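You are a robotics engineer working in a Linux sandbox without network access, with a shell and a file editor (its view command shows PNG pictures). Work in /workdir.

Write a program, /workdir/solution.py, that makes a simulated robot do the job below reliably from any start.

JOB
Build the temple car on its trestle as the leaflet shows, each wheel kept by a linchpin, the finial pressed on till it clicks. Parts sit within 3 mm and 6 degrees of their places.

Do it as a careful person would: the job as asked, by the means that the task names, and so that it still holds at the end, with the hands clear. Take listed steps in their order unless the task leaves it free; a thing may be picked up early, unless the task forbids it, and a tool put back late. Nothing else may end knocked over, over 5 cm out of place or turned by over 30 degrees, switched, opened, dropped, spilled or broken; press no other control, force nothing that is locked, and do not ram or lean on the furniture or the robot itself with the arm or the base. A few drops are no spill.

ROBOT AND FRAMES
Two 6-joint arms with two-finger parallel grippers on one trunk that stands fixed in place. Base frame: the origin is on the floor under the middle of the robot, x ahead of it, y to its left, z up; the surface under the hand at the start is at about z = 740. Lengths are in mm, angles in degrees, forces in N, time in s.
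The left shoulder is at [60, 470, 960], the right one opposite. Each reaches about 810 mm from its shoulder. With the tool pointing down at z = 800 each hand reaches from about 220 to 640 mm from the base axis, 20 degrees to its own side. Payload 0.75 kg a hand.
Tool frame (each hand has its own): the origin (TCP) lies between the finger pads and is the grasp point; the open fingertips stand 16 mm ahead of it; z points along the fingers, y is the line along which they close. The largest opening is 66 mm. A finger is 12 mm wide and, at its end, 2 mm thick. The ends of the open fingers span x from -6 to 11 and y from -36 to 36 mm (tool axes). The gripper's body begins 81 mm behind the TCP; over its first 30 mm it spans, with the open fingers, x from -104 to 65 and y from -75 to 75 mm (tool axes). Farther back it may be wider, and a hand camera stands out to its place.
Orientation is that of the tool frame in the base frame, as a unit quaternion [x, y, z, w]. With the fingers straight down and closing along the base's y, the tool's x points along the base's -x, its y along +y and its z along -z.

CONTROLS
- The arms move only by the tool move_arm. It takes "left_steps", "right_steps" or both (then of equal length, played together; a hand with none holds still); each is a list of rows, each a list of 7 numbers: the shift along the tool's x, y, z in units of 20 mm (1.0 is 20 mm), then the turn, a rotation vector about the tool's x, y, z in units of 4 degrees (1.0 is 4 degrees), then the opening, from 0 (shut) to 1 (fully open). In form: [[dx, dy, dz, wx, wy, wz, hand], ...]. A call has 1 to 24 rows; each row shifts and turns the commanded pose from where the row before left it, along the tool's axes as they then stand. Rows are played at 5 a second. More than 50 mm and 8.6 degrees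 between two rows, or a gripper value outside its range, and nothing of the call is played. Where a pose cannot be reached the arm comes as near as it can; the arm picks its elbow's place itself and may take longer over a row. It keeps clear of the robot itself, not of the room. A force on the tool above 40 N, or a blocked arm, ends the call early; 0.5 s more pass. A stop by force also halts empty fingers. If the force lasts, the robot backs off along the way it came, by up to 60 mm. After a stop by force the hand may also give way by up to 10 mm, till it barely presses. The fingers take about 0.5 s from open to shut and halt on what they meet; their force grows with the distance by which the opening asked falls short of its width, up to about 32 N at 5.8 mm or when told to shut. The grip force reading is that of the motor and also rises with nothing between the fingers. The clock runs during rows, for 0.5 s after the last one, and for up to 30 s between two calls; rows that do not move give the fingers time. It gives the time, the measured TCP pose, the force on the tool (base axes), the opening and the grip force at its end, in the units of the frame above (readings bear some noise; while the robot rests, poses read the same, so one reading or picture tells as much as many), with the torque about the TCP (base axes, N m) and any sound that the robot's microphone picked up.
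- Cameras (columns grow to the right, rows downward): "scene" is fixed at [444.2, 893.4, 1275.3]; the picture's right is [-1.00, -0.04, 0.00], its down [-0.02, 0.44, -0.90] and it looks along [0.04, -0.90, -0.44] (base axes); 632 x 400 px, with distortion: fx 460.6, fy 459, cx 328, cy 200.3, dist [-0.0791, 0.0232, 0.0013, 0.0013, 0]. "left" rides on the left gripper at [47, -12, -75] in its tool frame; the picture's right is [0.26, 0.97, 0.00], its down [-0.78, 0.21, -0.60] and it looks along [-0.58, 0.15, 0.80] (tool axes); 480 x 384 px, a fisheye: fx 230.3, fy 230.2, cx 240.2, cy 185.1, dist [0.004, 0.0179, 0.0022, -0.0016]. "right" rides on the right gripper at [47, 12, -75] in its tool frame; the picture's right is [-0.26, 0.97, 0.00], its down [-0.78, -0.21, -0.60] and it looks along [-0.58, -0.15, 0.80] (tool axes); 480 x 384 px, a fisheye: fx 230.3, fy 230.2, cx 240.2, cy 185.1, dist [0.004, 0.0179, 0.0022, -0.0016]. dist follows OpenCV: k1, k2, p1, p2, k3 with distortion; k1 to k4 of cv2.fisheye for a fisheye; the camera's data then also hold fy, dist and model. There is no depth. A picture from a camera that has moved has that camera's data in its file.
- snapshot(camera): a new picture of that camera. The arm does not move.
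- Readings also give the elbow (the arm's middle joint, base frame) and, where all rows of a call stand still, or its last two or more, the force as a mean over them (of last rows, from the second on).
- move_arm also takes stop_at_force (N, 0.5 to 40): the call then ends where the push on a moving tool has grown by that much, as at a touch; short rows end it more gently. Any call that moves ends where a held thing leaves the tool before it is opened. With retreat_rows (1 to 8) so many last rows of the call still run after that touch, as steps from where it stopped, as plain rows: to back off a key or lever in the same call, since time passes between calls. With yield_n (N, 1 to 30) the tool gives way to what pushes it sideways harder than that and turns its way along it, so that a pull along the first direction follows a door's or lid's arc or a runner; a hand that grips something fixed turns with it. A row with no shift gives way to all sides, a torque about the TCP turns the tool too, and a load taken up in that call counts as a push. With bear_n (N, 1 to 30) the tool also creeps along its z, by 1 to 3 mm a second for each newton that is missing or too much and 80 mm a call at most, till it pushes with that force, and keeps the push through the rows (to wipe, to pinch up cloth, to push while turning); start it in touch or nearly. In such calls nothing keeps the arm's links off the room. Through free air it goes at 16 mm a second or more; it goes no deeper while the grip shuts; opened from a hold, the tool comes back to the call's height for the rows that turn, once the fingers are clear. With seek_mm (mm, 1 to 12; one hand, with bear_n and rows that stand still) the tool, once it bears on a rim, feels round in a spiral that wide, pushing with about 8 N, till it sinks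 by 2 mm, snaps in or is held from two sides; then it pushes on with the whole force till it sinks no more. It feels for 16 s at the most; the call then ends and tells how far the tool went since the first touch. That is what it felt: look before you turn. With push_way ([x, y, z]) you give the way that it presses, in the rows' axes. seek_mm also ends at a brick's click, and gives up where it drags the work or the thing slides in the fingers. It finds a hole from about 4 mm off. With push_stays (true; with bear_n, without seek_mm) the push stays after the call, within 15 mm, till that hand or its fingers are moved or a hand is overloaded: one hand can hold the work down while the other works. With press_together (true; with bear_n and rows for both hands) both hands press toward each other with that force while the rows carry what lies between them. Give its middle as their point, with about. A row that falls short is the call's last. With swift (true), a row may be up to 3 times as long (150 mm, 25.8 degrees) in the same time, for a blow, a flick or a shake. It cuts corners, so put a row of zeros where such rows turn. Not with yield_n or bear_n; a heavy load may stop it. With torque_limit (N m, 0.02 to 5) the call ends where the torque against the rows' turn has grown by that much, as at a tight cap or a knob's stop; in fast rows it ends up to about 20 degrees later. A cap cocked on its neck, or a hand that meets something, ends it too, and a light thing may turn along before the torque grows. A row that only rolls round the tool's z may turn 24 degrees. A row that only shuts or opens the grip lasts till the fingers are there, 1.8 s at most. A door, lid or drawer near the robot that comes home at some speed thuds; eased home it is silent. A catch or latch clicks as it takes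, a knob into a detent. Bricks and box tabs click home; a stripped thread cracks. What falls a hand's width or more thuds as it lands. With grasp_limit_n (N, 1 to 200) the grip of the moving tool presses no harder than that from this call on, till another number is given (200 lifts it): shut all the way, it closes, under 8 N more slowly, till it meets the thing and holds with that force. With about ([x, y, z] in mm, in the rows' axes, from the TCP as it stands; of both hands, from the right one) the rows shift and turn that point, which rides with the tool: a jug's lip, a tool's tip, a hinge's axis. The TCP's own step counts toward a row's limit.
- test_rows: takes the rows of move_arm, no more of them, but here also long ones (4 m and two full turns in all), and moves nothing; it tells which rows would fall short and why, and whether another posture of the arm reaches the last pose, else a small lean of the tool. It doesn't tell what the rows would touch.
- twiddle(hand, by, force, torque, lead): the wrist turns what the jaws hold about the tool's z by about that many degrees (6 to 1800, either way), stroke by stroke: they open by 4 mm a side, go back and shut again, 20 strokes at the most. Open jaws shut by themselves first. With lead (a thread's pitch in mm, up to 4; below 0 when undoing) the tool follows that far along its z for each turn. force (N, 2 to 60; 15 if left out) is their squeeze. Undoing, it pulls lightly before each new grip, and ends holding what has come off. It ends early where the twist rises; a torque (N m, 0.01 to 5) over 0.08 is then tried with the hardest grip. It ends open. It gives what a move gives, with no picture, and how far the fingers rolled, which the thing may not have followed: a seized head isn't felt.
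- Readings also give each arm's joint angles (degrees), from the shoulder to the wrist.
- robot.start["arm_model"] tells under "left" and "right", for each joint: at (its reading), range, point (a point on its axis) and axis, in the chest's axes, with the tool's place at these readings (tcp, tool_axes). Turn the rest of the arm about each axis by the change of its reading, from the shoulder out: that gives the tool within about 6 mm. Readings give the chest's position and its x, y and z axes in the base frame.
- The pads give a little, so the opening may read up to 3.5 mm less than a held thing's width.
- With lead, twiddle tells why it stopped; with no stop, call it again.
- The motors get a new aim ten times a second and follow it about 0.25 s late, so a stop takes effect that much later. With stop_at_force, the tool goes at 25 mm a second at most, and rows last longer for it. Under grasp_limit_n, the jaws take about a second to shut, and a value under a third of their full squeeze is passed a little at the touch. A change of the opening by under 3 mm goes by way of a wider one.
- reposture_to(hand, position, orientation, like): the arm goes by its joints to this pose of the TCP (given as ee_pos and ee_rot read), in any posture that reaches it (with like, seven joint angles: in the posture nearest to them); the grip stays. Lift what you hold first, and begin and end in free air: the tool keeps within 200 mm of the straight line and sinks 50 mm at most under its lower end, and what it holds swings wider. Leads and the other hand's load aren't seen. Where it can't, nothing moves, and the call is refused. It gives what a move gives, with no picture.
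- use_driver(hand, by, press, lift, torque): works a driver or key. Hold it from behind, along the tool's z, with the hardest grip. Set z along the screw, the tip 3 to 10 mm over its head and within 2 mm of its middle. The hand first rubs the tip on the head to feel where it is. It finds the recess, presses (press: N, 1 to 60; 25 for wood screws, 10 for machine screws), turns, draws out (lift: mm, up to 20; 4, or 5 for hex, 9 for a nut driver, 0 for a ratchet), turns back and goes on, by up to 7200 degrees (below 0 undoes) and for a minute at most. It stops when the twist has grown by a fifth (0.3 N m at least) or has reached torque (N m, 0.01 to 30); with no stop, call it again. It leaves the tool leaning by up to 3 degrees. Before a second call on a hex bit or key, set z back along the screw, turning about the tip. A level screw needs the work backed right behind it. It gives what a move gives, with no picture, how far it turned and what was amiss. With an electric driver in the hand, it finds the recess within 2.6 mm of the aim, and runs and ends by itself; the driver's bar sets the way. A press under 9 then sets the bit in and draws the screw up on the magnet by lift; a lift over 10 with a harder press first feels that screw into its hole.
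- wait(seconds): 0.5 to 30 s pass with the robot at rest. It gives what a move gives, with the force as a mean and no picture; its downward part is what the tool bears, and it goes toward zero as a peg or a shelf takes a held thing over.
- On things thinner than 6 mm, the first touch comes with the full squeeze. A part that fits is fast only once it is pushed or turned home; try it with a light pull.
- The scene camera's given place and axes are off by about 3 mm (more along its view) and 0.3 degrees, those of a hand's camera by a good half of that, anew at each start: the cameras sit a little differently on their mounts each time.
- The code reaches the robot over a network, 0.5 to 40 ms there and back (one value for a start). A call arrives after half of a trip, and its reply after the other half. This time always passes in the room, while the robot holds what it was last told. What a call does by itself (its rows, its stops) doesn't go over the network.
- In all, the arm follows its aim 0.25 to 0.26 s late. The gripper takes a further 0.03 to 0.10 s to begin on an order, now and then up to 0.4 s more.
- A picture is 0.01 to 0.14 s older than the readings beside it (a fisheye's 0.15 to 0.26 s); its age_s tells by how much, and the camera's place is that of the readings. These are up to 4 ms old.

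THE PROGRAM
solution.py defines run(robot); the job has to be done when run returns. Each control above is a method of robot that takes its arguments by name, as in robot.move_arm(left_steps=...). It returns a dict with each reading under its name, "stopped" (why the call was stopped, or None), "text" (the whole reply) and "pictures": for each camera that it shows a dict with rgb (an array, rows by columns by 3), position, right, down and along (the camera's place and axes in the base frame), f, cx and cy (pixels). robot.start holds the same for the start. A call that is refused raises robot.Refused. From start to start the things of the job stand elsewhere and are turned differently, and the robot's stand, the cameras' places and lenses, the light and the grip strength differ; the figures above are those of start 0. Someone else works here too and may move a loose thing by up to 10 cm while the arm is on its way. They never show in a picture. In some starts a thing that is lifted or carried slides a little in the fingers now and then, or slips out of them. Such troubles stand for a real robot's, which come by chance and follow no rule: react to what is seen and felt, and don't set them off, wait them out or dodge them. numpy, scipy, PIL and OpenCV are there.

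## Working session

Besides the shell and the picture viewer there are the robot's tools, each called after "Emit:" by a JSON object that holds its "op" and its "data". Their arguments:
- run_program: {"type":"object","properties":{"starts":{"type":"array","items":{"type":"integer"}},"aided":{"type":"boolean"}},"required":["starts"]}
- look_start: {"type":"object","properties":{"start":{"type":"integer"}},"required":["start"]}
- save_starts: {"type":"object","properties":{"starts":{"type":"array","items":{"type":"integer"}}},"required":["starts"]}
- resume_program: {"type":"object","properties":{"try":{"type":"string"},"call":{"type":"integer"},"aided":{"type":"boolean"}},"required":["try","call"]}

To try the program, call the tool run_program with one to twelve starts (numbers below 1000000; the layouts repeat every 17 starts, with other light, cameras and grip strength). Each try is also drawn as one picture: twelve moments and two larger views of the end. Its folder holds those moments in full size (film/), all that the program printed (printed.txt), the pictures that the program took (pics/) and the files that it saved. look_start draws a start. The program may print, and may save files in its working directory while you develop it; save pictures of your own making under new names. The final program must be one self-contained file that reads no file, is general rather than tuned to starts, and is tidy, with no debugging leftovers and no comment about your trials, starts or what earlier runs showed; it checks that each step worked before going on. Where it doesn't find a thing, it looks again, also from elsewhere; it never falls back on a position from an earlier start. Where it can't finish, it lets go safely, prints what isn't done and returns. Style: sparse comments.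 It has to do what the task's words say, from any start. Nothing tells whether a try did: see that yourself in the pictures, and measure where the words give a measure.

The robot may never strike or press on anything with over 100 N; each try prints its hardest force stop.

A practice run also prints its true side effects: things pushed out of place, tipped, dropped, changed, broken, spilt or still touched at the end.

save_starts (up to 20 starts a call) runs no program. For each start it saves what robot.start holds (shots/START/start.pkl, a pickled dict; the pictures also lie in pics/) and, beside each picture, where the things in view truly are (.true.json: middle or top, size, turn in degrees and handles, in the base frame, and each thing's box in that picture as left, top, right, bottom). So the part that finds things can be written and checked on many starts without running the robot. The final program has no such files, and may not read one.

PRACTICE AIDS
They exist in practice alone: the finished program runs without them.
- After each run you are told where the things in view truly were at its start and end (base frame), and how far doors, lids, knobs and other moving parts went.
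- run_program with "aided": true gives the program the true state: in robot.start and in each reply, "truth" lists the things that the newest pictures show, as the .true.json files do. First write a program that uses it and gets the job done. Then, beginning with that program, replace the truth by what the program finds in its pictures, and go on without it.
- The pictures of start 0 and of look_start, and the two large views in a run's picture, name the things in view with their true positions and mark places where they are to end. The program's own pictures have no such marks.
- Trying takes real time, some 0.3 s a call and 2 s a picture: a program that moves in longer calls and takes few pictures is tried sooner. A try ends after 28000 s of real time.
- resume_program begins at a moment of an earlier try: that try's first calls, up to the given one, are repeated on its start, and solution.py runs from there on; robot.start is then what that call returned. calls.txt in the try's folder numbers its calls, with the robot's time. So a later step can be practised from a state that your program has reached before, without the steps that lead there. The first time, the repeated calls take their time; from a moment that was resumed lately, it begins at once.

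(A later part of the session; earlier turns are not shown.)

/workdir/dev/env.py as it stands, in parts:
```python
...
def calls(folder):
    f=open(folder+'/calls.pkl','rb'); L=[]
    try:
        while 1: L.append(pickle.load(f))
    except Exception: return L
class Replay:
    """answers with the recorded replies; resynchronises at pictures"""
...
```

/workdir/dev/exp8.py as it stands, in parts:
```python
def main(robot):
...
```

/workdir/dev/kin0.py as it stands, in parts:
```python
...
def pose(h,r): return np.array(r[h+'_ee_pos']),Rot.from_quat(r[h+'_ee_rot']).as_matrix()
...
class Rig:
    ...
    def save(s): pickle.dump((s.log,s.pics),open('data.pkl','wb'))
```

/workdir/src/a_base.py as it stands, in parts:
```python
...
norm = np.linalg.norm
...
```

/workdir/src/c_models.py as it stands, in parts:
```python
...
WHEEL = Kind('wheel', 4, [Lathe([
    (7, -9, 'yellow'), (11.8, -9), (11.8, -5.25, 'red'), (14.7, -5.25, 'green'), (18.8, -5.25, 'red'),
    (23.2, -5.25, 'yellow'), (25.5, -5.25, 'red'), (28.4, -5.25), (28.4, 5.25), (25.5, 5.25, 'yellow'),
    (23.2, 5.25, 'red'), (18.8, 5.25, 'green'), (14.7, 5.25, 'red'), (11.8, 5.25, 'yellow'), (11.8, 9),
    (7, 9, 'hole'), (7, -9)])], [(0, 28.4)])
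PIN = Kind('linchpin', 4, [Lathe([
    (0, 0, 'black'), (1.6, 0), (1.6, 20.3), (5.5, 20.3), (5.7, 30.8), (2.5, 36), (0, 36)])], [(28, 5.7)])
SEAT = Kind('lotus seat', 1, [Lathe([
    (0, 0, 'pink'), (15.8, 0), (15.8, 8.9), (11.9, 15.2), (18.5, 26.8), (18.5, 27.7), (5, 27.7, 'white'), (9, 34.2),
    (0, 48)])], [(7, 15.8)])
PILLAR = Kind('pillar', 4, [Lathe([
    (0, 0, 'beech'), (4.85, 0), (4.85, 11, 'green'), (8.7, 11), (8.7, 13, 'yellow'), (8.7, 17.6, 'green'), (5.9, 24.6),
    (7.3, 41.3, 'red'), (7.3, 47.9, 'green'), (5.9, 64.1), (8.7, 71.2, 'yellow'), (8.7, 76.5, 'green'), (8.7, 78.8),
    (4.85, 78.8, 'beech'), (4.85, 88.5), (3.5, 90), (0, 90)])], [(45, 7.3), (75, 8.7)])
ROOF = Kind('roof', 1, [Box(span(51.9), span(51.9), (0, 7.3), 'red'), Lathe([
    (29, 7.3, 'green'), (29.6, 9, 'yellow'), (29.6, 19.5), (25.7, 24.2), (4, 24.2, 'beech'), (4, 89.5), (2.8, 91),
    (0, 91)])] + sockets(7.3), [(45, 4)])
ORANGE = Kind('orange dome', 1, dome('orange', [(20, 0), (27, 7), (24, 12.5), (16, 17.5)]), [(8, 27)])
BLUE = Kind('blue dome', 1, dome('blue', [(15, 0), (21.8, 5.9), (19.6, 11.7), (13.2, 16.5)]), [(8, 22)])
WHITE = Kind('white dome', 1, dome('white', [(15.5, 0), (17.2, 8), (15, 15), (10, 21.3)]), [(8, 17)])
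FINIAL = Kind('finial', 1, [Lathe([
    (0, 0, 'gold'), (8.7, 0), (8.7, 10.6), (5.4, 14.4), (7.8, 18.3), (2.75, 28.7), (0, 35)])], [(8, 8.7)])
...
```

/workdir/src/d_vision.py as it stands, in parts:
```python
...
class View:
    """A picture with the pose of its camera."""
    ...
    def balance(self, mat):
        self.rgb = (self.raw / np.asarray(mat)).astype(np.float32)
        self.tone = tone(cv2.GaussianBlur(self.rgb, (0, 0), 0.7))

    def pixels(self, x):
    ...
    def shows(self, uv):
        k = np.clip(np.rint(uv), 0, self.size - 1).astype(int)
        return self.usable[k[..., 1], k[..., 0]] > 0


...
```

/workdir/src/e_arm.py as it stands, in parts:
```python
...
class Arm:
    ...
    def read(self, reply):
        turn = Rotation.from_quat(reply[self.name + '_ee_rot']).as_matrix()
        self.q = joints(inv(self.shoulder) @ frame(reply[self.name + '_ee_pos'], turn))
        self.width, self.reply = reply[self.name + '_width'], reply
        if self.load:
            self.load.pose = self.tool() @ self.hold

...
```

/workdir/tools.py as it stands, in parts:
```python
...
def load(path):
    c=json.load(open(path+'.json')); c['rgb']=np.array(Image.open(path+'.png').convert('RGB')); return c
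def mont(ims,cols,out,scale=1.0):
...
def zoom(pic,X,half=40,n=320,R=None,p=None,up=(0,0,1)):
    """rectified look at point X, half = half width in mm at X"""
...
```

```bash
cd /workdir && for s in 19 22 18 24; do echo == $s; cat runs/013_start$s/printed.txt | cut -c1-210 | grep -v '^\s*$' | tail -34; done
```

```text
== 19
left 0.68 4 [-0.3  0.  -0.2  1.5  1.9 -3.2] [ 15.2 -12.8   1.5] [ 49.5 -13.  -77.2] [ 37.3 381.1 194.8] [ 16.6  26.   76.9 -25.1  74.7 -80.4] 2.8
left 0.51 5 [-0.4  0.3 -0.5  1.6  1.8 -3.4] [ 14.1 -12.3   2.3] [ 49.5 -13.  -77.2] [-93.5 293.7 196.8] [ -4.8   9.2  99.4   0.1  79.9 -79.1] 2.2
left 0.66 6 [-0.3  0.1 -0.3  1.6  1.9 -3.3] [ 15.2 -12.4   2. ] [ 49.5 -13.  -77.2] [-149.1  240.5  194.7] [ -3.3  -9.1 123.5 -21.8  59.8  -4. ] 3.3
right 0.73 2 [-0.1 -0.9  0.3 -2.3  1.  -2.5] [-4.3 16.8 -4.2] [ 47.3  10.1 -76. ] [-157.2 -131.   190.6] [51.9 31.5 69.2 22.5 61.5 59.5] 1.8
right 0.77 3 [ 0.3  0.1 -0.3 -2.5  0.4 -2. ] [-3.1 10.7  2.3] [ 47.3  10.1 -76.1] [  48.3 -282.5  154.5] [21.5 36.4 77.6 58.  46.8 81.3] 2.6
right 0.77 4 [ 0.3  0.1  0.1 -2.4  0.3 -2.1] [-1.9 10.9  2.5] [ 47.3  10.1 -76.1] [  37.5 -382.1  196.3] [ 17.7  29.9  70.3  24.   67.6 103.8] 2.2
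right 0.76 5 [ 0.3  0.3 -0.2 -2.5  0.3 -2. ] [-2.3 10.   2.6] [ 47.3  10.1 -76.1] [-114.  -331.9  205.4] [ 35.   16.6  86.8  12.3  74.5 110.7] 2.0
right 0.75 6 [ 0.3 -0.   0.1 -2.4  0.3 -2. ] [-1.9 10.7  2.3] [ 47.3  10.1 -76.1] [-160.9 -226.8  195.9] [51.  15.5 91.8  6.6 54.1 79.2] 3.6
q [-28.6  31.7  90.5 -22.1  35.8  48.3]
[[-1.2  0.1  0.8  1.5  0.1 -1.3  0.1 -0.2  0.7  0.9 -0.2 -1.   0.   0.3  0.4 -0.6]
 [ 0.1 -0.3  0.2  0.2 -0.6  0.3  0.   0.2 -0.1 -0.3  0.5  1.2  0.4  0.3 -0.4 -0.9]
 [ 0.   1.   0.3 -0.5  1.3  0.2  0.6 -1.   0.3  1.1  0.5 -1.3 -0.2 -0.1 -0.4 -0.3]]
left 0.68 7 [-0.3 -0.   0.   1.6  1.7 -3.3] [ 16.1 -13.1   2.8] [ 49.5 -13.  -77.2] [-1.2 22.8 85.8] [-28.6  31.7  90.5 -22.1  35.8  48.3] 2.3
3 [ 1.1 19.6 66.4] [1.65, -0.67, 2.8] [-0.1 -0.3 -0.3  0.3  0.1 -0.6]
6 [ 1.5 19.4 65.7] [-1.29, 0.82, 5.65] [-0.1 -0.  -0.3  0.3  0.1 -0.4]
9 [ 1.6 19.3 65.6] [-4.12, 2.67, 8.02] [-0.1  0.2 -0.1  0.1 -0.3 -0.2]
12 [ 2.1 18.9 65.5] [-4.52, 3.77, 11.39] [-0.1  0.5 -0.  -0.  -0.5 -0.1]
15 [ 2.8 18.  65.4] [-6.39, 4.5, 14.29] [-0.1  0.8  0.1  0.3 -0.6 -0.4]
18 [ 3.8 17.4 65.4] [-8.55, 6.08, 17.16] [-0.1  1.   0.1  0.3 -0.6 -0.3]
21 [ 4.6 16.9 65.1] [-8.76, 5.84, 18.69] [-0.1  1.3  0.2  0.3 -0.6 -0.2]
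24 [ 5.8 16.2 65.2] [-8.5, 5.46, 20.12] [-0.1  1.5  0.3  0.3 -0.7 -0.2]
27 [ 6.6 15.7 65.2] [-8.54, 5.68, 20.97] [-0.1  1.8  0.4  0.4 -0.8 -0.2]
30 [ 8.  14.7 65. ] [-7.89, 5.49, 23.18] [-0.1  2.   0.5  0.5 -0.6 -0. ]
33 [ 8.8 14.  65. ] [-9.34, 6.57, 25.46] [-0.2  2.3  0.5  0.9 -0.6 -0.6]
left 0.66 8 [-0.4  0.1  0.2  1.5  1.5 -3.3] [ 15.7 -12.2   3.8] [ 49.5 -13.  -77.2] [ 5.2 18.4 81.2] [-28.5  32.6  90.7 -25.1  32.4  51.2] 1.8
3 [ 2.  55.8 54.4] [-6.67, 5.58, 1.53] [-0.4 -0.7 -0.4 -0.5 -0.   0.1]
6 [ 3.2 55.4 54.3] [-7.04, 6.94, 1.43] [-0.7 -0.6 -0.5 -0.8  0.   0.3]
9 [ 4.7 55.5 53.9] [-7.63, 8.97, 1.06] [-1.1 -0.7 -0.4 -0.7 -0.2  0.1]
12 [ 5.1 55.1 53.7] [-7.02, 10.53, 2.15] [-1.3 -0.5 -0.7 -1.  -0.   0.3]
15 [ 6.6 54.5 53.7] [-8.16, 12.48, 2.38] [-1.6 -0.6 -0.6 -0.9 -0.2 -0.2]
18 [ 7.2 54.2 53.2] [-7.06, 13.88, 2.83] [-1.9 -0.5 -0.9 -0.6 -0.1 -0.6]
21 [ 8.5 53.8 53.2] [-8.09, 15.57, 3.15] [-2.2 -0.4 -0.9 -1.  -0.  -0.2]
left 0.75 9 [-0.3  0.2 -0.2  1.5  1.8 -3.3] [ 15.  -12.5   2.5] [ 49.5 -13.  -77.2] [ -1.2  69.  130.8] [-23.4  24.1  93.4 -22.4  42.1  52.1] 1.2
[ 0.   0.4  0.8  0.  -0.  -0. ] [-0.  -0.   0.5 -0.  -0.   0. ]
== 22
left 0.62 4 [-0.1 -0.3 -0.1  0.8 -1.7  0.3] [-20.5  11.4   1.6] [ 48.7 -11.8 -71.9] [ 50.4 386.6 196.5] [ -6.1  33.9  63.3 -24.2  82.8 -78.1] 2.8
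left 0.72 5 [-0.1 -0.  -0.3  0.8 -1.7  0.3] [-20.8  12.2   2.4] [ 48.7 -11.8 -71.9] [-100.   337.1  206.4] [-21.1  14.2  90.9 -13.   82.4 -80.3] 2.2
left 0.71 6 [-0.1 -0.2 -0.2  0.8 -1.7  0.3] [-20.3  12.2   2. ] [ 48.7 -11.8 -71.9] [-149.8  240.7  199.3] [-36.4   5.4 105.6 -15.   57.2 -42.9] 2.8
right 0.76 2 [ 0.2  0.7 -0.3 -1.3 -0.6 -2.5] [-4.8  3.3  6.2] [ 46.5  12.6 -74.4] [-133.5 -139.2  191.3] [28.9 13.1 98.4 29.  67.9 18.4] 1.8
right 0.82 3 [ 0.3  0.3 -0.4 -1.4 -0.4 -2.3] [-4.   2.8  4.2] [ 46.5  12.6 -74.4] [  56.7 -281.6  155.5] [-1.7 36.3 76.9 52.1 73.  39.2] 2.3
right 0.91 4 [ 0.3  0.3 -0.  -1.4 -0.6 -2.4] [-3.1  3.6  4.8] [ 46.5  12.6 -74.4] [  51.  -384.8  196.5] [-5.8 32.4 66.  25.2 84.9 68.7] 2.1
right 0.84 5 [ 0.2 -0.   0.2 -1.4 -0.6 -2.6] [-2.6  5.1  4. ] [ 46.5  12.6 -74.4] [-102.9 -335.7  204.3] [ 6.8  8.1 99.7 12.2 80.8 67.7] 1.8
right 0.74 6 [ 0.2 -0.2  0.4 -1.4 -0.6 -2.6] [-2.3  4.9  4. ] [ 46.5  12.6 -74.4] [-151.5 -240.3  197.9] [ 21.5  -4.7 118.   19.2  57.2  28.4] 2.3
q [-48.   53.   54.5   2.7  39.7  -5.6]
[[-0.  -0.3  0.2 -0.1  0.2 -0.1  0.4  0.6  0.4  0.5 -0.2 -0.9 -1.3 -0.6  0.1  0.3]
 [-0.   0.3 -0.   0.4  0.2  0.5  0.6  0.  -0.3 -0.8 -0.4  0.5  0.6  0.   0.3  0.3]
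 [ 0.7 -1.1  0.2 -1.  -0.2 -0.6  0.4  1.2  0.4  1.4  0.4 -1.6 -1.7 -1.2 -1.1  0.5]]
left 0.66 7 [-0.1 -0.3 -0.   0.8 -1.8  0.3] [-20.   12.    1.8] [ 48.7 -11.8 -71.9] [-5.1 22.2 83.7] [-48.   53.   54.5   2.7  39.7  -5.6] 1.7
3 [ 0.3 17.1 66.2] [1.87, -1.94, 4.84] [-0.  -0.5  0.4  0.  -0.6  0.1]
6 [ 0.7 16.4 66.2] [3.62, -3.61, 7.72] [-0.  -0.2  0.3 -0.1 -0.4  0.1]
9 [ 1.1 15.8 66.2] [2.6, -2.33, 8.31] [ 0.   0.1  0.2 -0.1 -0.2  0.1]
12 [ 1.8 15.2 66.1] [2.1, -2.22, 9.92] [-0.   0.3  0.3 -0.1 -0.2  0. ]
15 [ 2.2 14.6 66.2] [2.41, -2.15, 11.68] [-0.   0.5  0.3 -0.  -0.2 -0. ]
18 [ 2.3 14.6 66.3] [-4.47, 4.32, 12.37] [-0.   0.8  0.4 -0.  -0.6 -0.1]
21 [ 3.2 13.3 66.2] [-1.27, 2.03, 12.95] [-0.   1.1  0.2  0.   0.1 -0. ]
24 [ 3.5 13.  66.2] [-3.5, 3.97, 15.06] [-0.   1.2  0.5  0.1 -0.4 -0.1]
27 [ 4.1 12.3 66.4] [-6.37, 7.36, 16.35] [-0.   1.4  0.5  0.1 -0.4 -0.2]
30 [ 4.6 11.7 66.2] [-5.41, 6.12, 17.2] [ 0.   1.7  0.5  0.1 -0.3 -0.1]
33 [ 5.6 10.9 66.5] [-5.75, 6.56, 18.35] [-0.   1.9  0.7  0.  -0.3 -0. ]
left 0.63 8 [-0.2  0.2 -0.3  0.8 -1.8  0.2] [-20.9  13.6   2.9] [ 48.7 -11.8 -71.9] [-0.9 16.9 80.9] [-48.   53.5  55.1   2.9  35.6  -5.8] 1.8
3 [ 1.8 54.7 53.8] [-9.57, 11.14, 1.69] [-0.2 -0.5 -0.7 -0.7 -0.1  0.7]
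6 [ 3.  54.2 52.9] [-8.46, 11.71, 2.29] [-0.5 -0.5 -0.9 -0.3 -0.2  0.1]
9 [ 4.4 54.2 51.4] [-11.17, 16.07, 2.56] [-0.8 -0.4 -1.2  0.2  0.  -0.5]
12 [ 6.1 54.  50.4] [-11.7, 18.37, 2.53] [-1.  -0.5 -1.1 -0.1 -0.4 -0.2]
15 [ 7.9 54.1 49.9] [-12.61, 20.57, 2.76] [-1.3 -0.3 -1.6 -0.4 -0.1 -0.1]
18 [ 8.  53.9 49.8] [-18.27, 26.34, 6.01] [-1.4 -0.  -1.9 -0.8 -0.4  0.1]
21 [ 8.9 52.7 49.6] [-22.28, 31.72, 8.03] [-1.5 -0.1 -1.8 -0.8 -0.8  0. ]
left 0.82 9 [-0.1  0.1 -0.3  0.7 -1.8  0.3] [-21.2  13.3   2.7] [ 48.7 -11.8 -71.9] [ -4.7  71.1 129.2] [-44.4  41.6  66.7  -1.4  39.1   0.7] 1.3
[ 0.4 -0.5  0.2  0.   0.  -0. ] [ 0.3 -1.2 -0.2 -0.   0.   0. ]
== 18
right 0.81 5 [ 0.   0.3 -0.9  0.   0.8 -4.7] [ 5.  -5.3  4.1] [ 45.7  13.  -74.4] [-103.6 -327.7  204.9] [23.2 14.5 91.  10.8 82.  72.3] 2.0
right 0.74 6 [ 0.   0.2 -0.9 -0.   0.8 -4.6] [ 5.1 -5.2  3.7] [ 45.7  13.  -74.4] [-152.7 -240.8  197.5] [ 37.2   3.6 108.6  13.9  53.6  47.5] 1.8
q [-45.5  44.   67.5  15.5  47.7 -43.3]
[[-0.8  0.4  0.6  0.1 -0.5  0.  -0.3 -0.3 -0.2 -0.1  0.4  0.3  0.3  0.3 -0.1 -1.3]
 [ 0.7  0.   0.5  0.9  0.2 -0.2 -0.3 -0.4 -0.7 -0.4 -0.   0.4  0.6  0.7 -1.3 -0.4]
 [-0.8 -0.4  1.  -0.4  0.3  0.4 -0.3 -0.4  0.2 -0.5  0.3  1.1  0.1 -0.4  1.6  0.1]]
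left 0.89 7 [-0.4  0.3  0.2  1.6  0.2  2.8] [  4.  -11.6   3. ] [ 45.5 -11.5 -74.8] [-3.2 19.4 84.3] [-45.5  44.   67.5  15.5  47.7 -43.3] 1.6
3 [ 0.6 18.4 66.9] [-3.61, 3.55, 2.04] [-0.1 -0.5 -0.1  0.3 -0.8 -0.5]
6 [ 0.9 17.7 64.4] [-2.7, 2.77, 2.37] [-0.1 -0.6  0.2  0.4 -0.9 -0.4]
9 [ 2.3 16.1 64.3] [1.11, -0.96, 5.8] [-0.1 -0.3  0.2  0.2 -0.4 -0.2]
12 [ 2.8 15.6 64.2] [1.3, -1.8, 7.83] [-0.  -0.1  0.1  0.1 -0.4 -0.4]
15 [ 3.6 14.8 64.4] [0.57, -0.73, 8.46] [-0.1  0.2  0.3  0.1 -0.5 -0.2]
18 [ 4.1 14.3 64.4] [-1.37, 1.29, 10.43] [-0.1  0.4  0.3  0.1 -0.5 -0.4]
21 [ 4.6 13.6 64.3] [-1.07, 0.97, 13.0] [-0.   0.7  0.3  0.1 -0.4 -0.3]
24 [ 5.1 13.2 64.3] [-0.12, -0.02, 14.64] [-0.   1.   0.3  0.1 -0.4 -0.4]
27 [ 6.4 12.2 64.2] [-0.52, 0.15, 16.76] [-0.   1.1  0.5 -0.1 -0.4 -0.4]
30 [ 6.9 11.6 64.1] [-1.92, 1.67, 17.34] [-0.   1.4  0.4 -0.1 -0.4 -0.4]
33 [ 7.2 11.  64.2] [-4.82, 4.47, 19.16] [-0.   1.7  0.6  0.  -0.6 -0.4]
left 0.87 8 [-0.4  0.3  0.3  1.6  0.1  2.8] [  4.  -11.4   2.9] [ 45.5 -11.5 -74.8] [ 2.7 12.8 80.9] [-45.6  44.6  68.1  17.   43.8 -45.1] 1.4
3 [ 0.1 54.  54.7] [-8.8, 9.24, 1.91] [-0.2 -0.2 -1.  -0.2 -0.   0.2]
6 [ 1.1 53.6 54.8] [-12.17, 13.83, 4.5] [-0.3 -0.1 -1.1 -0.4 -0.3  0.3]
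9 [ 1.3 53.5 54.8] [-15.74, 18.0, 7.35] [-0.6 -0.  -1.2 -0.2 -0.6  0.2]
12 [ 1.4 53.5 54.9] [-17.64, 20.49, 7.98] [-0.7  0.2 -1.5 -0.5 -0.8  0.4]
15 [ 1.4 53.3 54.7] [-21.97, 25.2, 10.04] [-0.9  0.4 -1.8 -0.4 -1.1  0.3]
Traceback (most recent call last):
  File "solution.py", line 1015, in run
    try: main(Recorder(robot))
         ~~~~^^^^^^^^^^^^^^^^^
  File "solution.py", line 1000, in main
    a.send([a.solve(shifted(c,-3*i*EY))],3); print(3*i,(a.tool()@tip)[:3,3],a.reply['left_mean force'],(a.aim-a.q)/DEG)
    ~~~~~~^^^^^^^^^^^^^^^^^^^^^^^^^^^^^^^^^
  File "solution.py", line 706, in send
    raise Trouble(f'the {self.name} arm stopped: {self.reply["stopped"] or "out of reach"}')
<run_path>.Trouble: the left arm stopped: stopped in row 3 (left hand): the force on the tool passed its limit at 40 N (the readings are from after the stop); the commanded pose is now the measured one
== 24
left 0.71 4 [-0.4 -0.4 -0.4  2.1  2.7  4.1] [ 28.5 -11.1  -1.1] [ 47.7 -11.4 -75.6] [ 39.  381.8 196.5] [ 11.   23.9  80.  -25.7  71.3 -93.1] 2.6
left 0.65 5 [-0.4 -0.2 -0.4  2.1  2.4  4.1] [ 28.1 -11.2   0.5] [ 47.7 -11.4 -75.6] [-89.8 291.6 198. ] [-11.8  11.3  96.4  -2.   81.  -93.2] 1.5
left 0.75 6 [-0.4 -0.4 -0.3  2.1  2.6  4.2] [ 29.2 -11.6   0.2] [ 47.7 -11.4 -75.6] [-149.9  239.5  196.2] [-13.2  -8.3 122.3 -21.3  56.4 -21.6] 2.2
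right 0.75 2 [-0.1 -0.6 -0.2  0.1 -0.2  1.8] [-7.4 -9.3 -2. ] [ 46.8  12.1 -73.8] [-139.1 -148.8  186.2] [43.4 24.6 83.9 30.8 58.8 55.5] 2.1
right 0.76 3 [-0.1  0.5 -0.9 -0.1 -0.6  1.7] [-11.4 -11.4   3.4] [ 46.8  12.2 -73.8] [  43.7 -284.9  154. ] [16.7 33.3 83.7 57.7 50.4 70.5] 2.7
right 0.8 4 [-0.1  0.3 -0.5 -0.  -0.7  1.6] [-10.2 -10.5   3. ] [ 46.8  12.2 -73.8] [  35.  -382.7  199. ] [13.  27.2 74.4 22.5 69.5 94.7] 2.2
right 0.82 5 [-0.1  0.3 -0.4  0.  -0.8  1.5] [-10.4 -10.5   3.3] [ 46.8  12.2 -73.8] [-101.1 -335.3  204. ] [27.3 17.3 87.  12.9 81.1 84.2] 1.5
right 0.74 6 [-0.2 -0.2 -0.4  0.1 -0.5  1.6] [-10.4  -9.6   1.2] [ 46.8  12.2 -73.8] [-150.6 -240.7  198.4] [42.5 10.2 99.3 12.1 56.6 47.7] 1.8
q [-41.8  36.4  82.1  15.8  38.6 -43.2]
[[-0.9 -0.7 -0.1  0.2  0.4  0.7 -0.  -0.   0.  -0.2 -0.2 -0.1  0.2  1.8  0.9  0.3]
 [ 0.8  0.6  0.5  0.4  0.3  0.2 -0.3 -0.2 -0.2 -0.3 -0.3 -0.6 -1.1 -1.1 -0.3  0.3]
 [-0.3 -1.  -0.4 -0.1  0.1  0.2  0.5 -0.2 -0.7  0.8 -0.9  0.4 -0.2  2.2  0.8 -0.3]]
left 0.88 7 [-0.4  0.1 -0.5  1.9  2.5  4.3] [ 28.  -10.6   1.9] [ 47.7 -11.4 -75.6] [-5.3 18.9 82.9] [-41.8  36.4  82.1  15.8  38.6 -43.2] 1.5
3 [-0.7 16.2 64.7] [-3.48, 2.66, 2.36] [ 0.1 -0.2 -0.7 -0.1 -0.2  0.2]
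6 [-0.1 15.7 64.7] [-3.82, 3.14, 4.71] [ 0.2  0.  -0.5 -0.3 -0.4  0.3]
9 [ 0.9 14.7 64.5] [-3.43, 2.32, 6.61] [ 0.1  0.3 -0.4  0.  -0.3 -0.1]
12 [ 1.8 14.5 64.3] [-4.06, 2.93, 8.96] [ 0.1  0.5 -0.3  0.  -0.3 -0.2]
15 [ 2.7 13.5 64.5] [-4.61, 3.3, 10.64] [ 0.1  0.7 -0.2  0.1 -0.4 -0.3]
18 [ 3.7 13.1 64.4] [-8.27, 5.95, 13.94] [ 0.1  0.9  0.  -0.  -0.6 -0.3]
21 [ 4.6 12.3 64.5] [-7.67, 5.14, 15.66] [ 0.1  1.2  0.  -0.1 -0.4 -0.3]
24 [ 5.6 11.7 64.4] [-6.4, 4.18, 17.32] [ 0.1  1.5  0.1 -0.1 -0.5 -0.5]
27 [ 6.6 11.  64.5] [-7.01, 5.35, 18.66] [ 0.1  1.7  0.3 -0.1 -0.7 -0.4]
30 [ 7.5 10.2 64.1] [-7.4, 4.83, 20.6] [ 0.   1.9  0.4 -0.  -0.6 -0.6]
33 [ 8.3  9.4 64.2] [-8.57, 6.31, 22.44] [ 0.   2.2  0.2 -0.  -0.3 -0.5]
left 0.86 8 [-0.5  0.2 -0.5  1.9  2.4  4.2] [ 27.7 -10.    1.5] [ 47.7 -11.4 -75.6] [ 3.5 11.4 80.9] [-41.7  37.2  82.1  17.   34.3 -44.3] 1.7
3 [-0.5 54.4 54.7] [-7.7, 6.88, 1.72] [-0.3 -0.3 -0.8 -0.1  0.2  0. ]
6 [ 0.3 53.3 55.5] [-7.94, 8.5, 2.04] [-0.4 -0.2 -0.9 -0.3 -0.   0.3]
9 [ 1.  53.2 55.4] [-10.15, 11.59, 4.44] [-0.6 -0.1 -1.  -0.7 -0.2  0.4]
12 [ 1.2 53.2 55.3] [-13.78, 14.69, 6.35] [-0.8  0.  -1.2 -0.7 -0.4  0.5]
15 [ 1.2 53.1 55.3] [-16.99, 18.61, 8.56] [-1.   0.2 -1.4 -0.6 -0.7  0.4]
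18 [ 1.7 52.9 55.2] [-20.41, 22.56, 11.16] [-1.2  0.3 -1.5 -0.8 -1.   0.5]
21 [ 1.7 52.8 55.2] [-24.28, 26.08, 13.32] [-1.4  0.4 -1.7 -0.9 -1.3  0.7]
left 0.66 9 [-0.5  0.3 -0.7  1.8  2.5  4.3] [ 27.4 -10.    2.1] [ 47.7 -11.4 -75.6] [ -4.4  66.6 130.1] [-37.3  26.8  89.1  12.4  39.6 -36.2] 1.3
[-0.1  0.2  1.4  0.   0.   0. ] [ 0.3 -0.   0.9 -0.  -0.  -0. ]
```

View /workdir/start0/pics/000_scene.png

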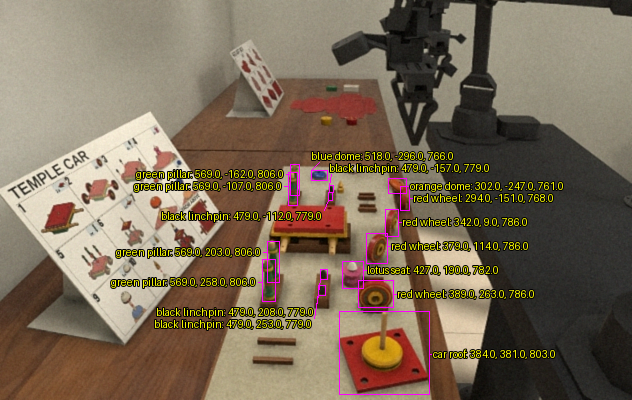

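```bash
cd /workdir
cat tools.py; cat tmp/t1.py | head -40; cat > tmp/a1.py <<'E'
exec(open('/workdir/dev/env.py').read())
from PIL import Image
ims=[]
for s in (17,26):
    L=calls(f'runs/013_start{s}')
    P=[(k['camera'],r['pictures'][k['camera']]) for n,k,r in L if n=='snapshot']
    print(s,[c for c,p in P])
    for c,p in P[:3]+P[-3:]: ims.append(np.asarray(p['rgb'])[::-1,::-1])
im=np.vstack([np.hstack(ims[i:i+3]) for i in range(0,12,3)])
Image.fromarray(im).save('tmp/a.png')
E
python tmp/a1.py
```

```text
import numpy as np, json, cv2
from PIL import Image
def load(path):
    c=json.load(open(path+'.json')); c['rgb']=np.array(Image.open(path+'.png').convert('RGB')); return c
def mont(ims,cols,out,scale=1.0):
    h=max(i.shape[0] for i in ims); w=max(i.shape[1] for i in ims)
    rows=(len(ims)+cols-1)//cols
    W=np.zeros((rows*h,cols*w,3),np.uint8)
    for i,im in enumerate(ims):
        if im.ndim==2: im=np.dstack([im]*3)
        W[i//cols*h:i//cols*h+im.shape[0],i%cols*w:i%cols*w+im.shape[1]]=im
    if scale!=1: W=cv2.resize(W,None,fx=scale,fy=scale,interpolation=cv2.INTER_CUBIC if scale>1 else cv2.INTER_AREA)
    Image.fromarray(W).save(out)
def rays(pic,uv):
    uv=np.atleast_2d(np.array(uv,float)); K=np.array([[pic['f'],0,pic['cx']],[0,pic['fy'],pic['cy']],[0,0,1]])
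    if pic['model']=='fisheye': x=cv2.fisheye.undistortPoints(uv[None],K,np.array(pic['dist']))[0]
    else: x=cv2.undistortPoints(uv[:,None],K,np.array(pic['dist']))[:,0]
    d=np.c_[x,np.ones(len(x))]; return d/np.linalg.norm(d,axis=1)[:,None]
def zoom(pic,X,half=40,n=320,R=None,p=None,up=(0,0,1)):
    """rectified look at point X, half = half width in mm at X"""
    if R is None: R=np.c_[pic['right'],pic['down'],pic['along']]; p=np.array(pic['position'])
    z=np.array(X)-p; d=np.linalg.norm(z); z=z/d
    x=np.cross(z,up); x/=np.linalg.norm(x); y=np.cross(z,x)
    g=(np.arange(n)-(n-1)/2)/n*2*half
    P=(z*d+g[None,:,None]*x+g[:,None,None]*y)@R
    K=np.array([[pic['f'],0,pic['cx']],[0,pic['fy'],pic['cy']],[0,0,1]])
    if pic['model']=='fisheye': uv=cv2.fisheye.projectPoints(P.reshape(1,-1,3),np.zeros(3),np.zeros(3),K,np.array(pic['dist']))[0]
    else: uv=cv2.projectPoints(P.reshape(-1,3),np.zeros(3),np.zeros(3),K,np.array(pic['dist']))[0]
    uv=uv.reshape(n,n,2).astype(np.float32)
    return cv2.remap(pic['rgb'],uv[...,0],uv[...,1],cv2.INTER_CUBIC)
exec(open('dev/env.py').read())
class Kin:
    class Refused(Exception): pass
    def __init__(s,n):
        s.start=pickle.load(open(f'shots/{n}/start.pkl','rb')); s.r=dict(s.start,stopped=None,text=''); s.rows=0
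    def reposture_to(s,hand,position,orientation,like): s.r[hand+'_ee_pos']=position; s.r[hand+'_ee_rot']=orientation; return dict(s.r)
    def move_arm(s,**k):
        for h in SIDE:
            T=frame(s.r[h+'_ee_pos'],Rotation.from_quat(s.r[h+'_ee_rot']).as_matrix())
            for r in np.array(k.get(h+'_steps',[])):
                assert norm(r[:3])<2.5 and norm(r[3:6])<2.15,r
                T=T@frame(r[:3]*20,rot(r[3:6]*4*DEG)); s.rows+=1; s.r[h+'_width']=r[6]*66
            s.r[h+'_ee_pos']=T[:3,3]; s.r[h+'_ee_rot']=Rotation.from_matrix(T[:3,:3]).as_quat()
        return dict(s.r)
if __name__=='__main__':
  for n in(0,8):
    r=Kin(n); w=Sight(r); t=time.time()
    def look(a): a.sights=[1]; print(a.name,a.tool()[:3,3],a.q/DEG,r.rows,round(time.time()-t,1))
    w.look=look; w.find_board(); w.survey()
17 ['left', 'left', 'right', 'right', 'right', 'right', 'right', 'right']
26 ['left', 'right', 'right', 'right', 'right', 'right', 'right']
```

View /workdir/tmp/a.png

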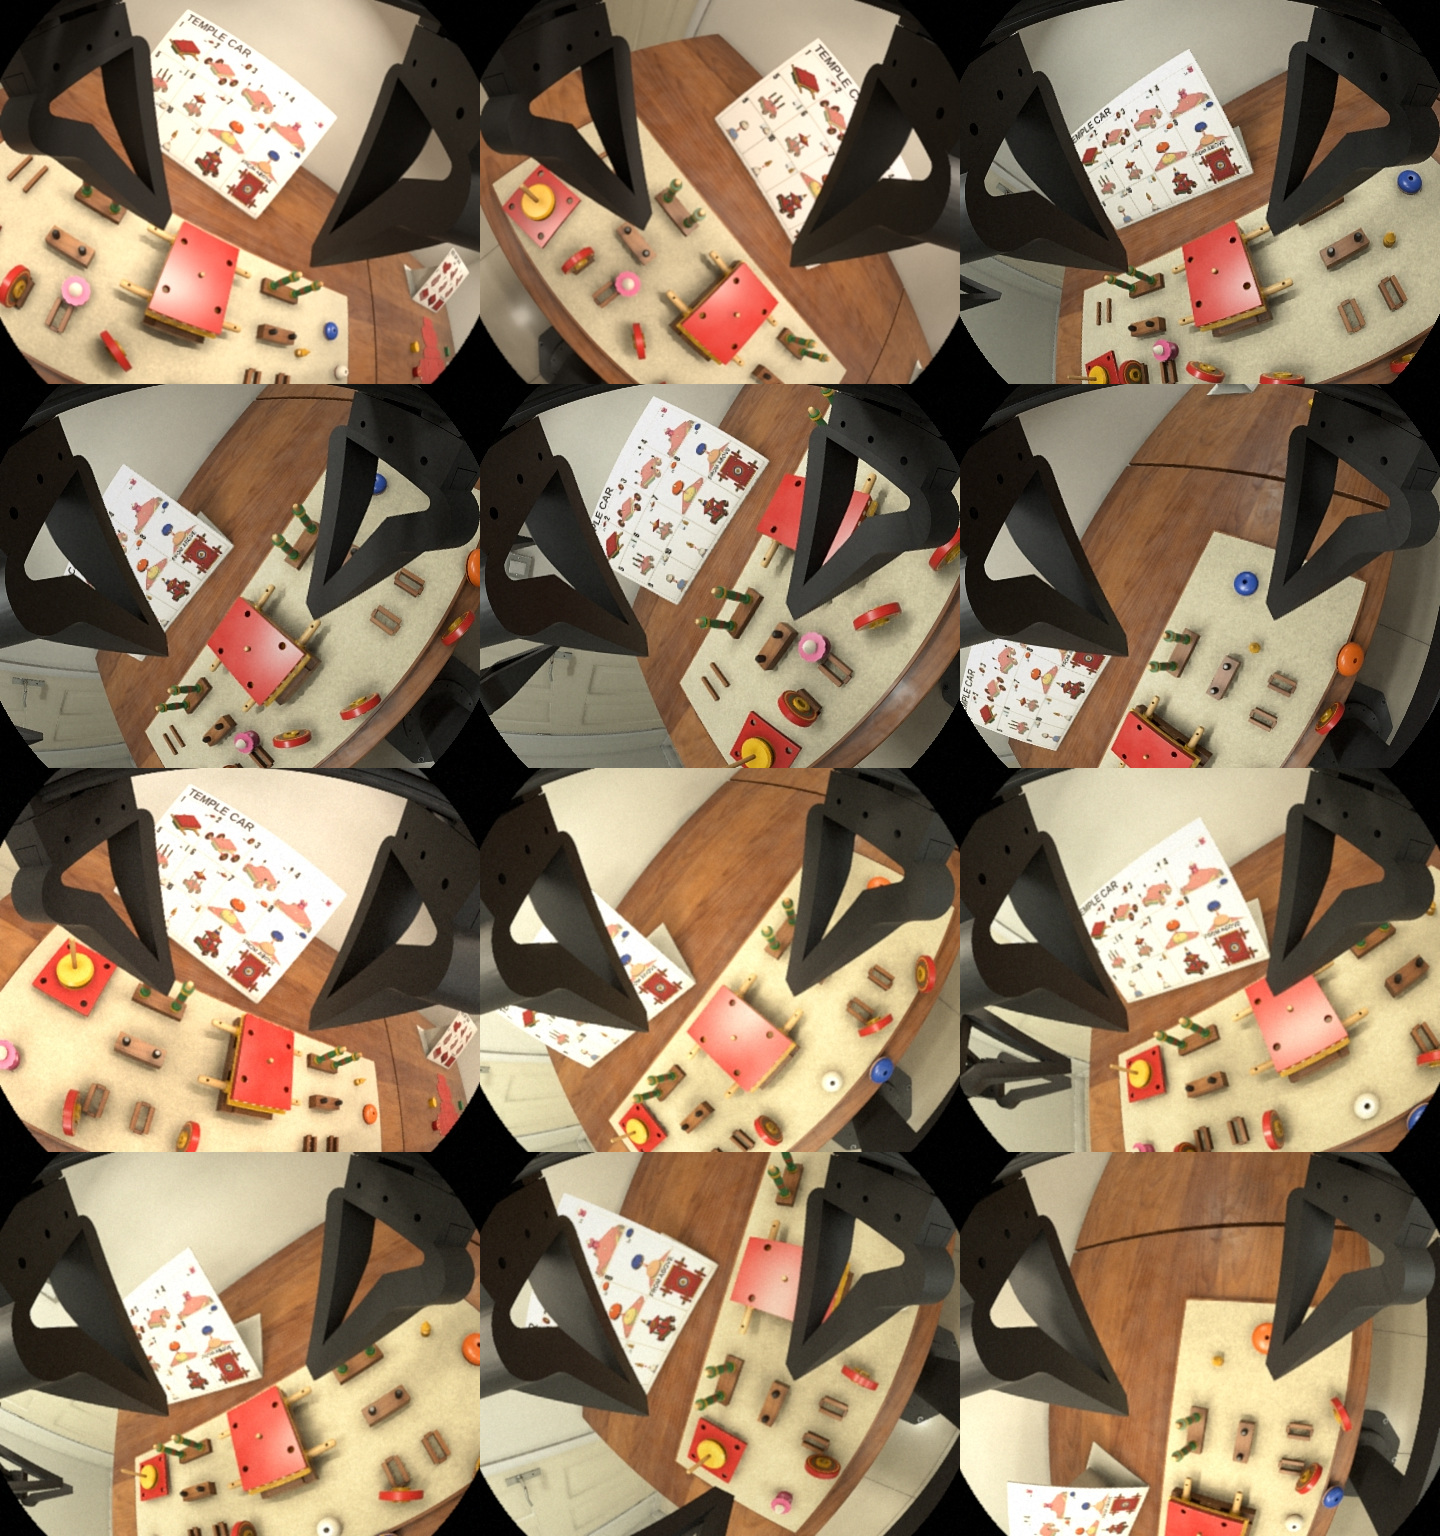

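```bash
cd /workdir && cat > tmp/a2.py <<'E'
exec(open('/workdir/dev/env.py').read())
import io,contextlib
exec(open('/workdir/dev/exp8.py').read())
for s in map(int,sys.argv[1:]):
    r=Replay(f'runs/013_start{s}')
    with contextlib.redirect_stdout(io.StringIO()): w,V=main(r)
    P=[(k['camera'],x['pictures'][k['camera']],x.get('truth')) for n,k,x in r.L if n=='snapshot']
    out=[]; T={}
    for v,(c,p,t) in zip(V,P):
        if v is not None: out.append(dict(cam=c,pic=dict(p),pose=v.pose,usable=np.packbits(v.usable),white=[a.white for a in w.arms if a.name==c][0]))
    tr=[x.get('truth') for n,k,x in r.L if x.get('truth')]
    pickle.dump((out,tr),open(f'tmp/views{s}.pkl','wb')); print(s,len(out),[a.white for a in w.arms])
print(tr[1][:3] if isinstance(tr[1],list) else str(tr[1])[:900])
E
(python tmp/a2.py 18 19 21 22 24 > tmp/o1 &  python tmp/a2.py 25 27 28 29 30 >tmp/o2; wait); cat tmp/o1; head -5 tmp/o2
```

```text
18 12 [array([168., 154., 121.]), array([179., 162., 129.])]
19 12 [array([198., 182., 150.]), array([186., 170., 139.])]
21 12 [array([209., 190., 148.]), array([211., 197., 159.])]
22 12 [array([206., 193., 161.]), array([197., 189., 160.])]
24 12 [array([237., 222., 180.]), array([226., 210., 172.])]
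[{'name': 'red wheel', 'centre': [350.0, 156.0, 786.0], 'size': [18.0, 57.0, 57.0], 'yaw': -81.0, 'tilt': 0, 'foot_top_z': [758.0, 815.0]}, {'name': 'black linchpin', 'centre': [479.0, 258.0, 779.0], 'size': [12.0, 12.0, 36.0], 'yaw': -90.0, 'tilt': 0, 'foot_top_z': [761.0, 797.0]}, {'name': 'red wheel', 'centre': [331.0, 299.0, 786.0], 'size': [18.0, 57.0, 57.0], 'yaw': 111.0, 'tilt': 0, 'foot_top_z': [758.0, 815.0]}]
25 12 [array([251. , 219.6, 170. ]), array([229., 189., 142.])]
27 12 [array([210. , 179.6, 141. ]), array([201., 173., 135.])]
28 12 [array([210., 192., 149.]), array([227., 201., 152.])]
29 12 [array([198., 186., 149.]), array([187., 173., 142.])]
30 12 [array([194., 185., 155.]), array([229., 221., 183.])]
```

```bash
cd /workdir && cat > dev/data.py <<'E'
exec(open('/workdir/dev/env.py').read())
from PIL import Image
NAME={'red wheel':WHEEL,'black linchpin':PIN,'green pillar':PILLAR,'lotus seat':SEAT,'car roof':ROOF,'orange dome':ORANGE,'blue dome':BLUE,'white dome':WHITE,'gold finial':FINIAL}
STARTS=[18,19,21,22,24,25,27,28,29,30]
def merge(tr):
    T={}
    for l in tr:
        for t in l:
            if 'centre' in t and not any(k[0]==t['name'] and norm(np.array(k[1:])-t['centre'])<6 for k in T): T[(t['name'],*t['centre'])]=t
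    T=list(T.values()); c=[t for t in T if t['name']=='car chassis'][0]
    o=np.array([*c['centre'][:2],758.])
    return [dict(t,c=np.array(t['centre'])-o,kind=NAME[t['name']]) for t in T if t['name'] in NAME]
def dataset(s):
    out,tr=pickle.load(open(f'/workdir/tmp/views{s}.pkl','rb')); V=[]
    for o in out:
        v=View(o['pic']); v.pose=o['pose']; v.usable=np.unpackbits(o['usable']).reshape(v.usable.shape); v.balance(o['white']); v.white=o['white']; v.cam=o['cam']; v.pic=o['pic']; V.append(v)
    return V,merge(tr[:len(tr)//2])
E
cat > tmp/a3.py <<'E'
exec(open('/workdir/dev/data.py').read())
ims=[]
for s in STARTS:
    V,T=dataset(s); print(s,len(T))
    for K in (SEAT,ROOF,ORANGE,BLUE,WHITE,FINIAL,WHEEL):
        t=[t for t in T if t['kind'] is K][0]
        if s in(18,19,22): print('  ',t['name'],t['c'],t['size'],t['yaw'],t['tilt'])
        vs=sorted([v for v in V if v.shows(v.pixels(t['c']))],key=lambda v:norm(v.pose[:3,3]-t['c']))
        for v in vs[:2]: ims.append(zoom(v.pic,t['c'],80 if K is ROOF else 40,110,v.pose[:3,:3],v.pose[:3,3]))
mont(ims,14,'tmp/a.png')
E
python tmp/a3.py
```

```text
Traceback (most recent call last):
  File "/workdir/tmp/a3.py", line 4, in <module>
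    V,T=dataset(s); print(s,len(T))
        ~~~~~~~^^^
  File "<string>", line 17, in dataset
  File "<string>", line 10, in merge
IndexError: list index out of range
```

View /workdir/tmp/a.png

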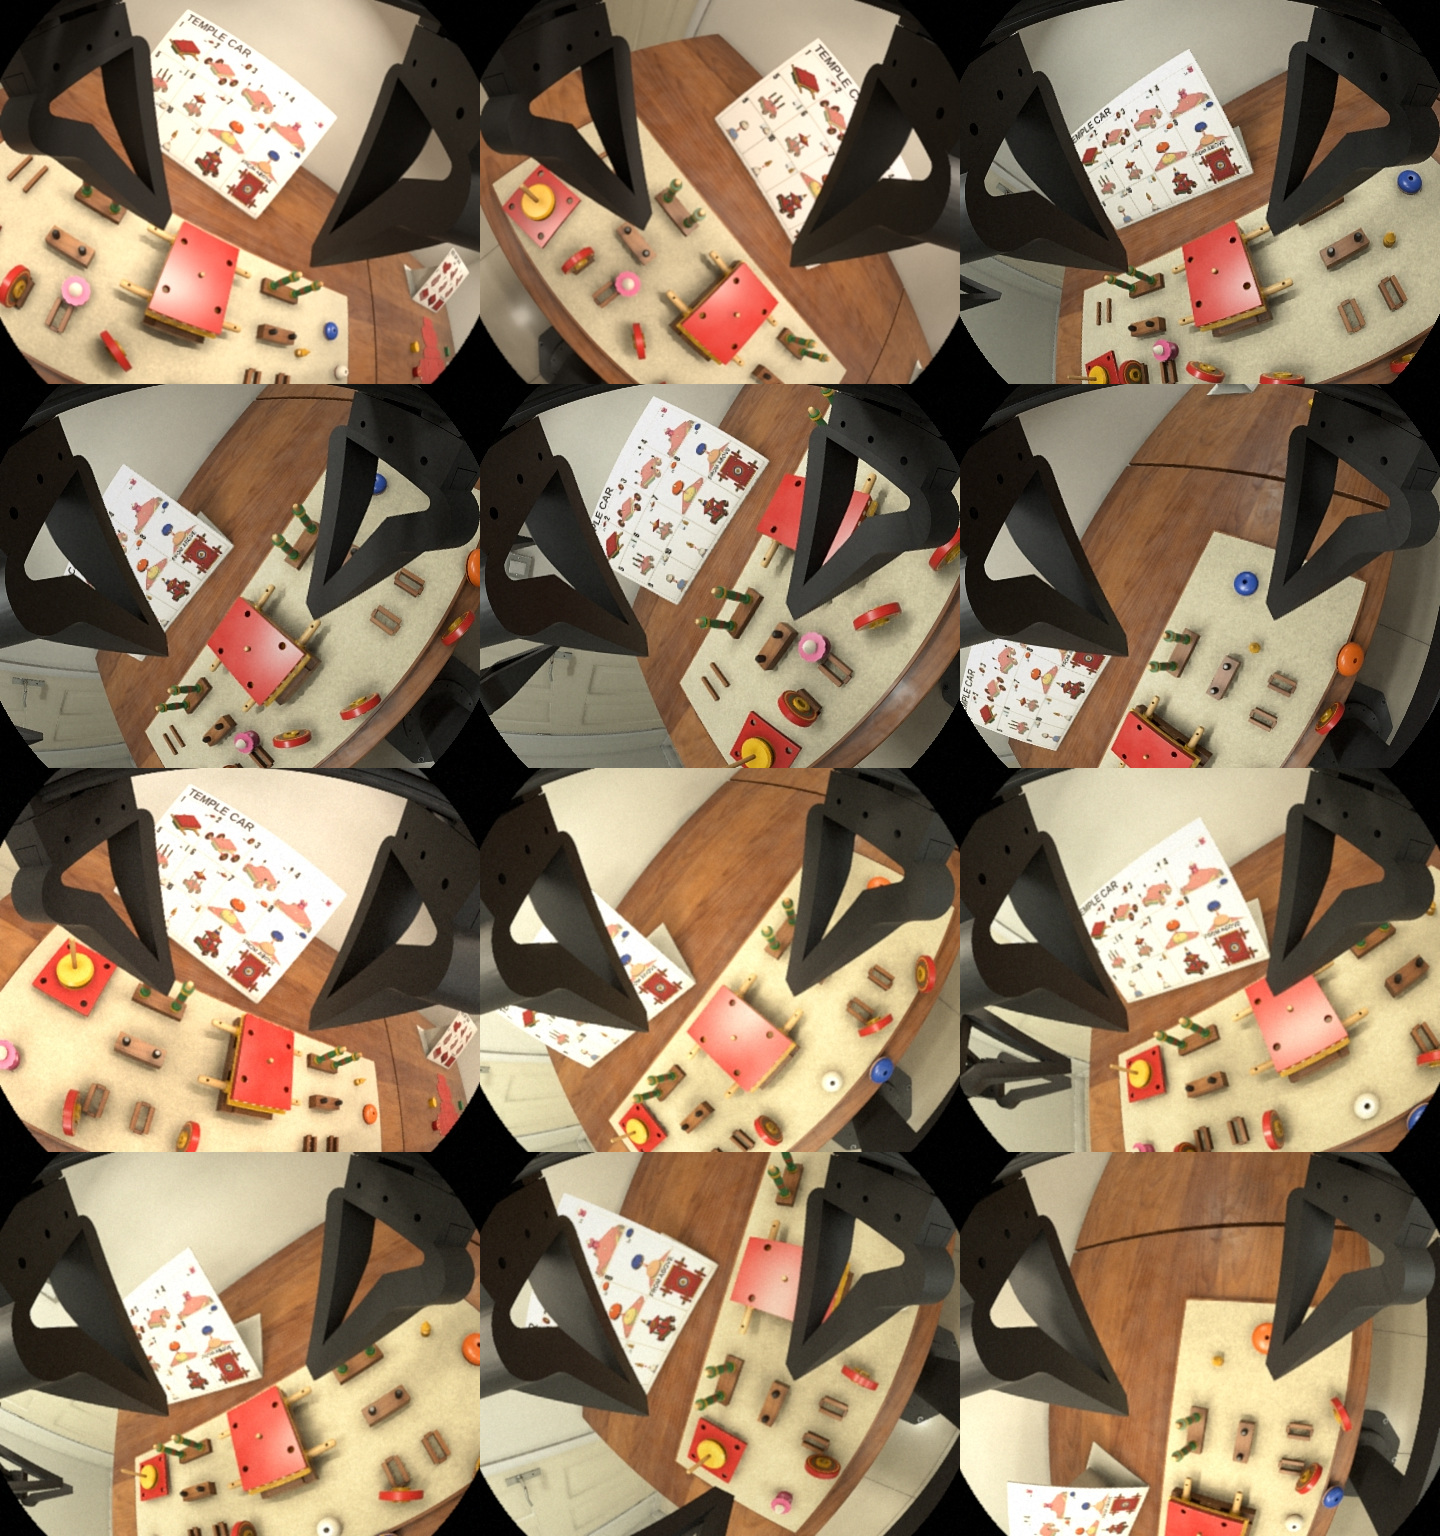

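```bash
cd /workdir && python - <<'E'
s=open('dev/data.py').read()
s=s.replace("c=[t for t in T if t['name']=='car chassis'][0]","c=np.array([t['centre'] for t in T if t['name']=='black linchpin'])")
s=s.replace("o=np.array([*c['centre'][:2],758.])","o=np.array([np.median(c[:,0])+35,c[:,1].max()-205,758.])")
s=s.replace("merge(tr[:len(tr)//2])","merge(tr)")
open('dev/data.py','w').write(s)
s=open('tmp/a3.py').read()
s=s.replace("t=[t for t in T if t['kind'] is K][0]","t=[t for t in T if t['kind'] is K]\n        if not t: print('  no',K.name); ims+=[np.zeros((110,110,3),np.uint8)]*2; continue\n        t=t[0]").replace("vs[:2]","(vs*2)[:2]")
open('tmp/a3.py','w').write(s)
E
python tmp/a3.py
```

```text
18 16
   lotus seat [145. 204.  -1.] [36.0, 35.0, 48.0] -88.0 86
   car roof [-72. 354.  45.] [104.0, 104.0, 91.0] 104.0 0
   orange dome [ 150. -289.   -9.] [54.0, 51.0, 18.0] 97.0 0
   blue dome [  52. -374.    8.] [44.0, 42.0, 17.0] 146.0 0
  no white dome
  no finial
   red wheel [-122.   78.   28.] [18.0, 57.0, 57.0] -83.0 0
19 16
   lotus seat [-158.  172.   24.] [36.0, 35.0, 48.0] 75.0 0
   car roof [ 30. 325.  54.] [104.0, 104.0, 91.0] -90.0 0
   orange dome [  82. -394.    9.] [54.0, 51.0, 18.0] 144.0 0
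   blue dome [ -97. -117.    8.] [44.0, 42.0, 17.0] 60.0 0
  no white dome
  no finial
   red wheel [-193.  100.   28.] [18.0, 57.0, 57.0] -173.0 0
21 16
  no white dome
  no finial
22 16
   lotus seat [-177.  310.   24.] [36.0, 35.0, 48.0] 140.0 0
   car roof [ 30. 325.  54.] [104.0, 104.0, 91.0] -90.0 0
   orange dome [  15. -366.    9.] [54.0, 51.0, 18.0] -68.0 0
   blue dome [-218.  -86.    0.] [44.0, 42.0, 17.0] 49.0 30
  no white dome
  no finial
   red wheel [-106.   60.   28.] [18.0, 57.0, 57.0] -4.0 0
24 16
  no white dome
  no finial
25 16
  no white dome
  no finial
27 17
  no finial
28 16
  no white dome
  no finial
29 16
  no white dome
  no finial
30 16
  no white dome
  no finial
```

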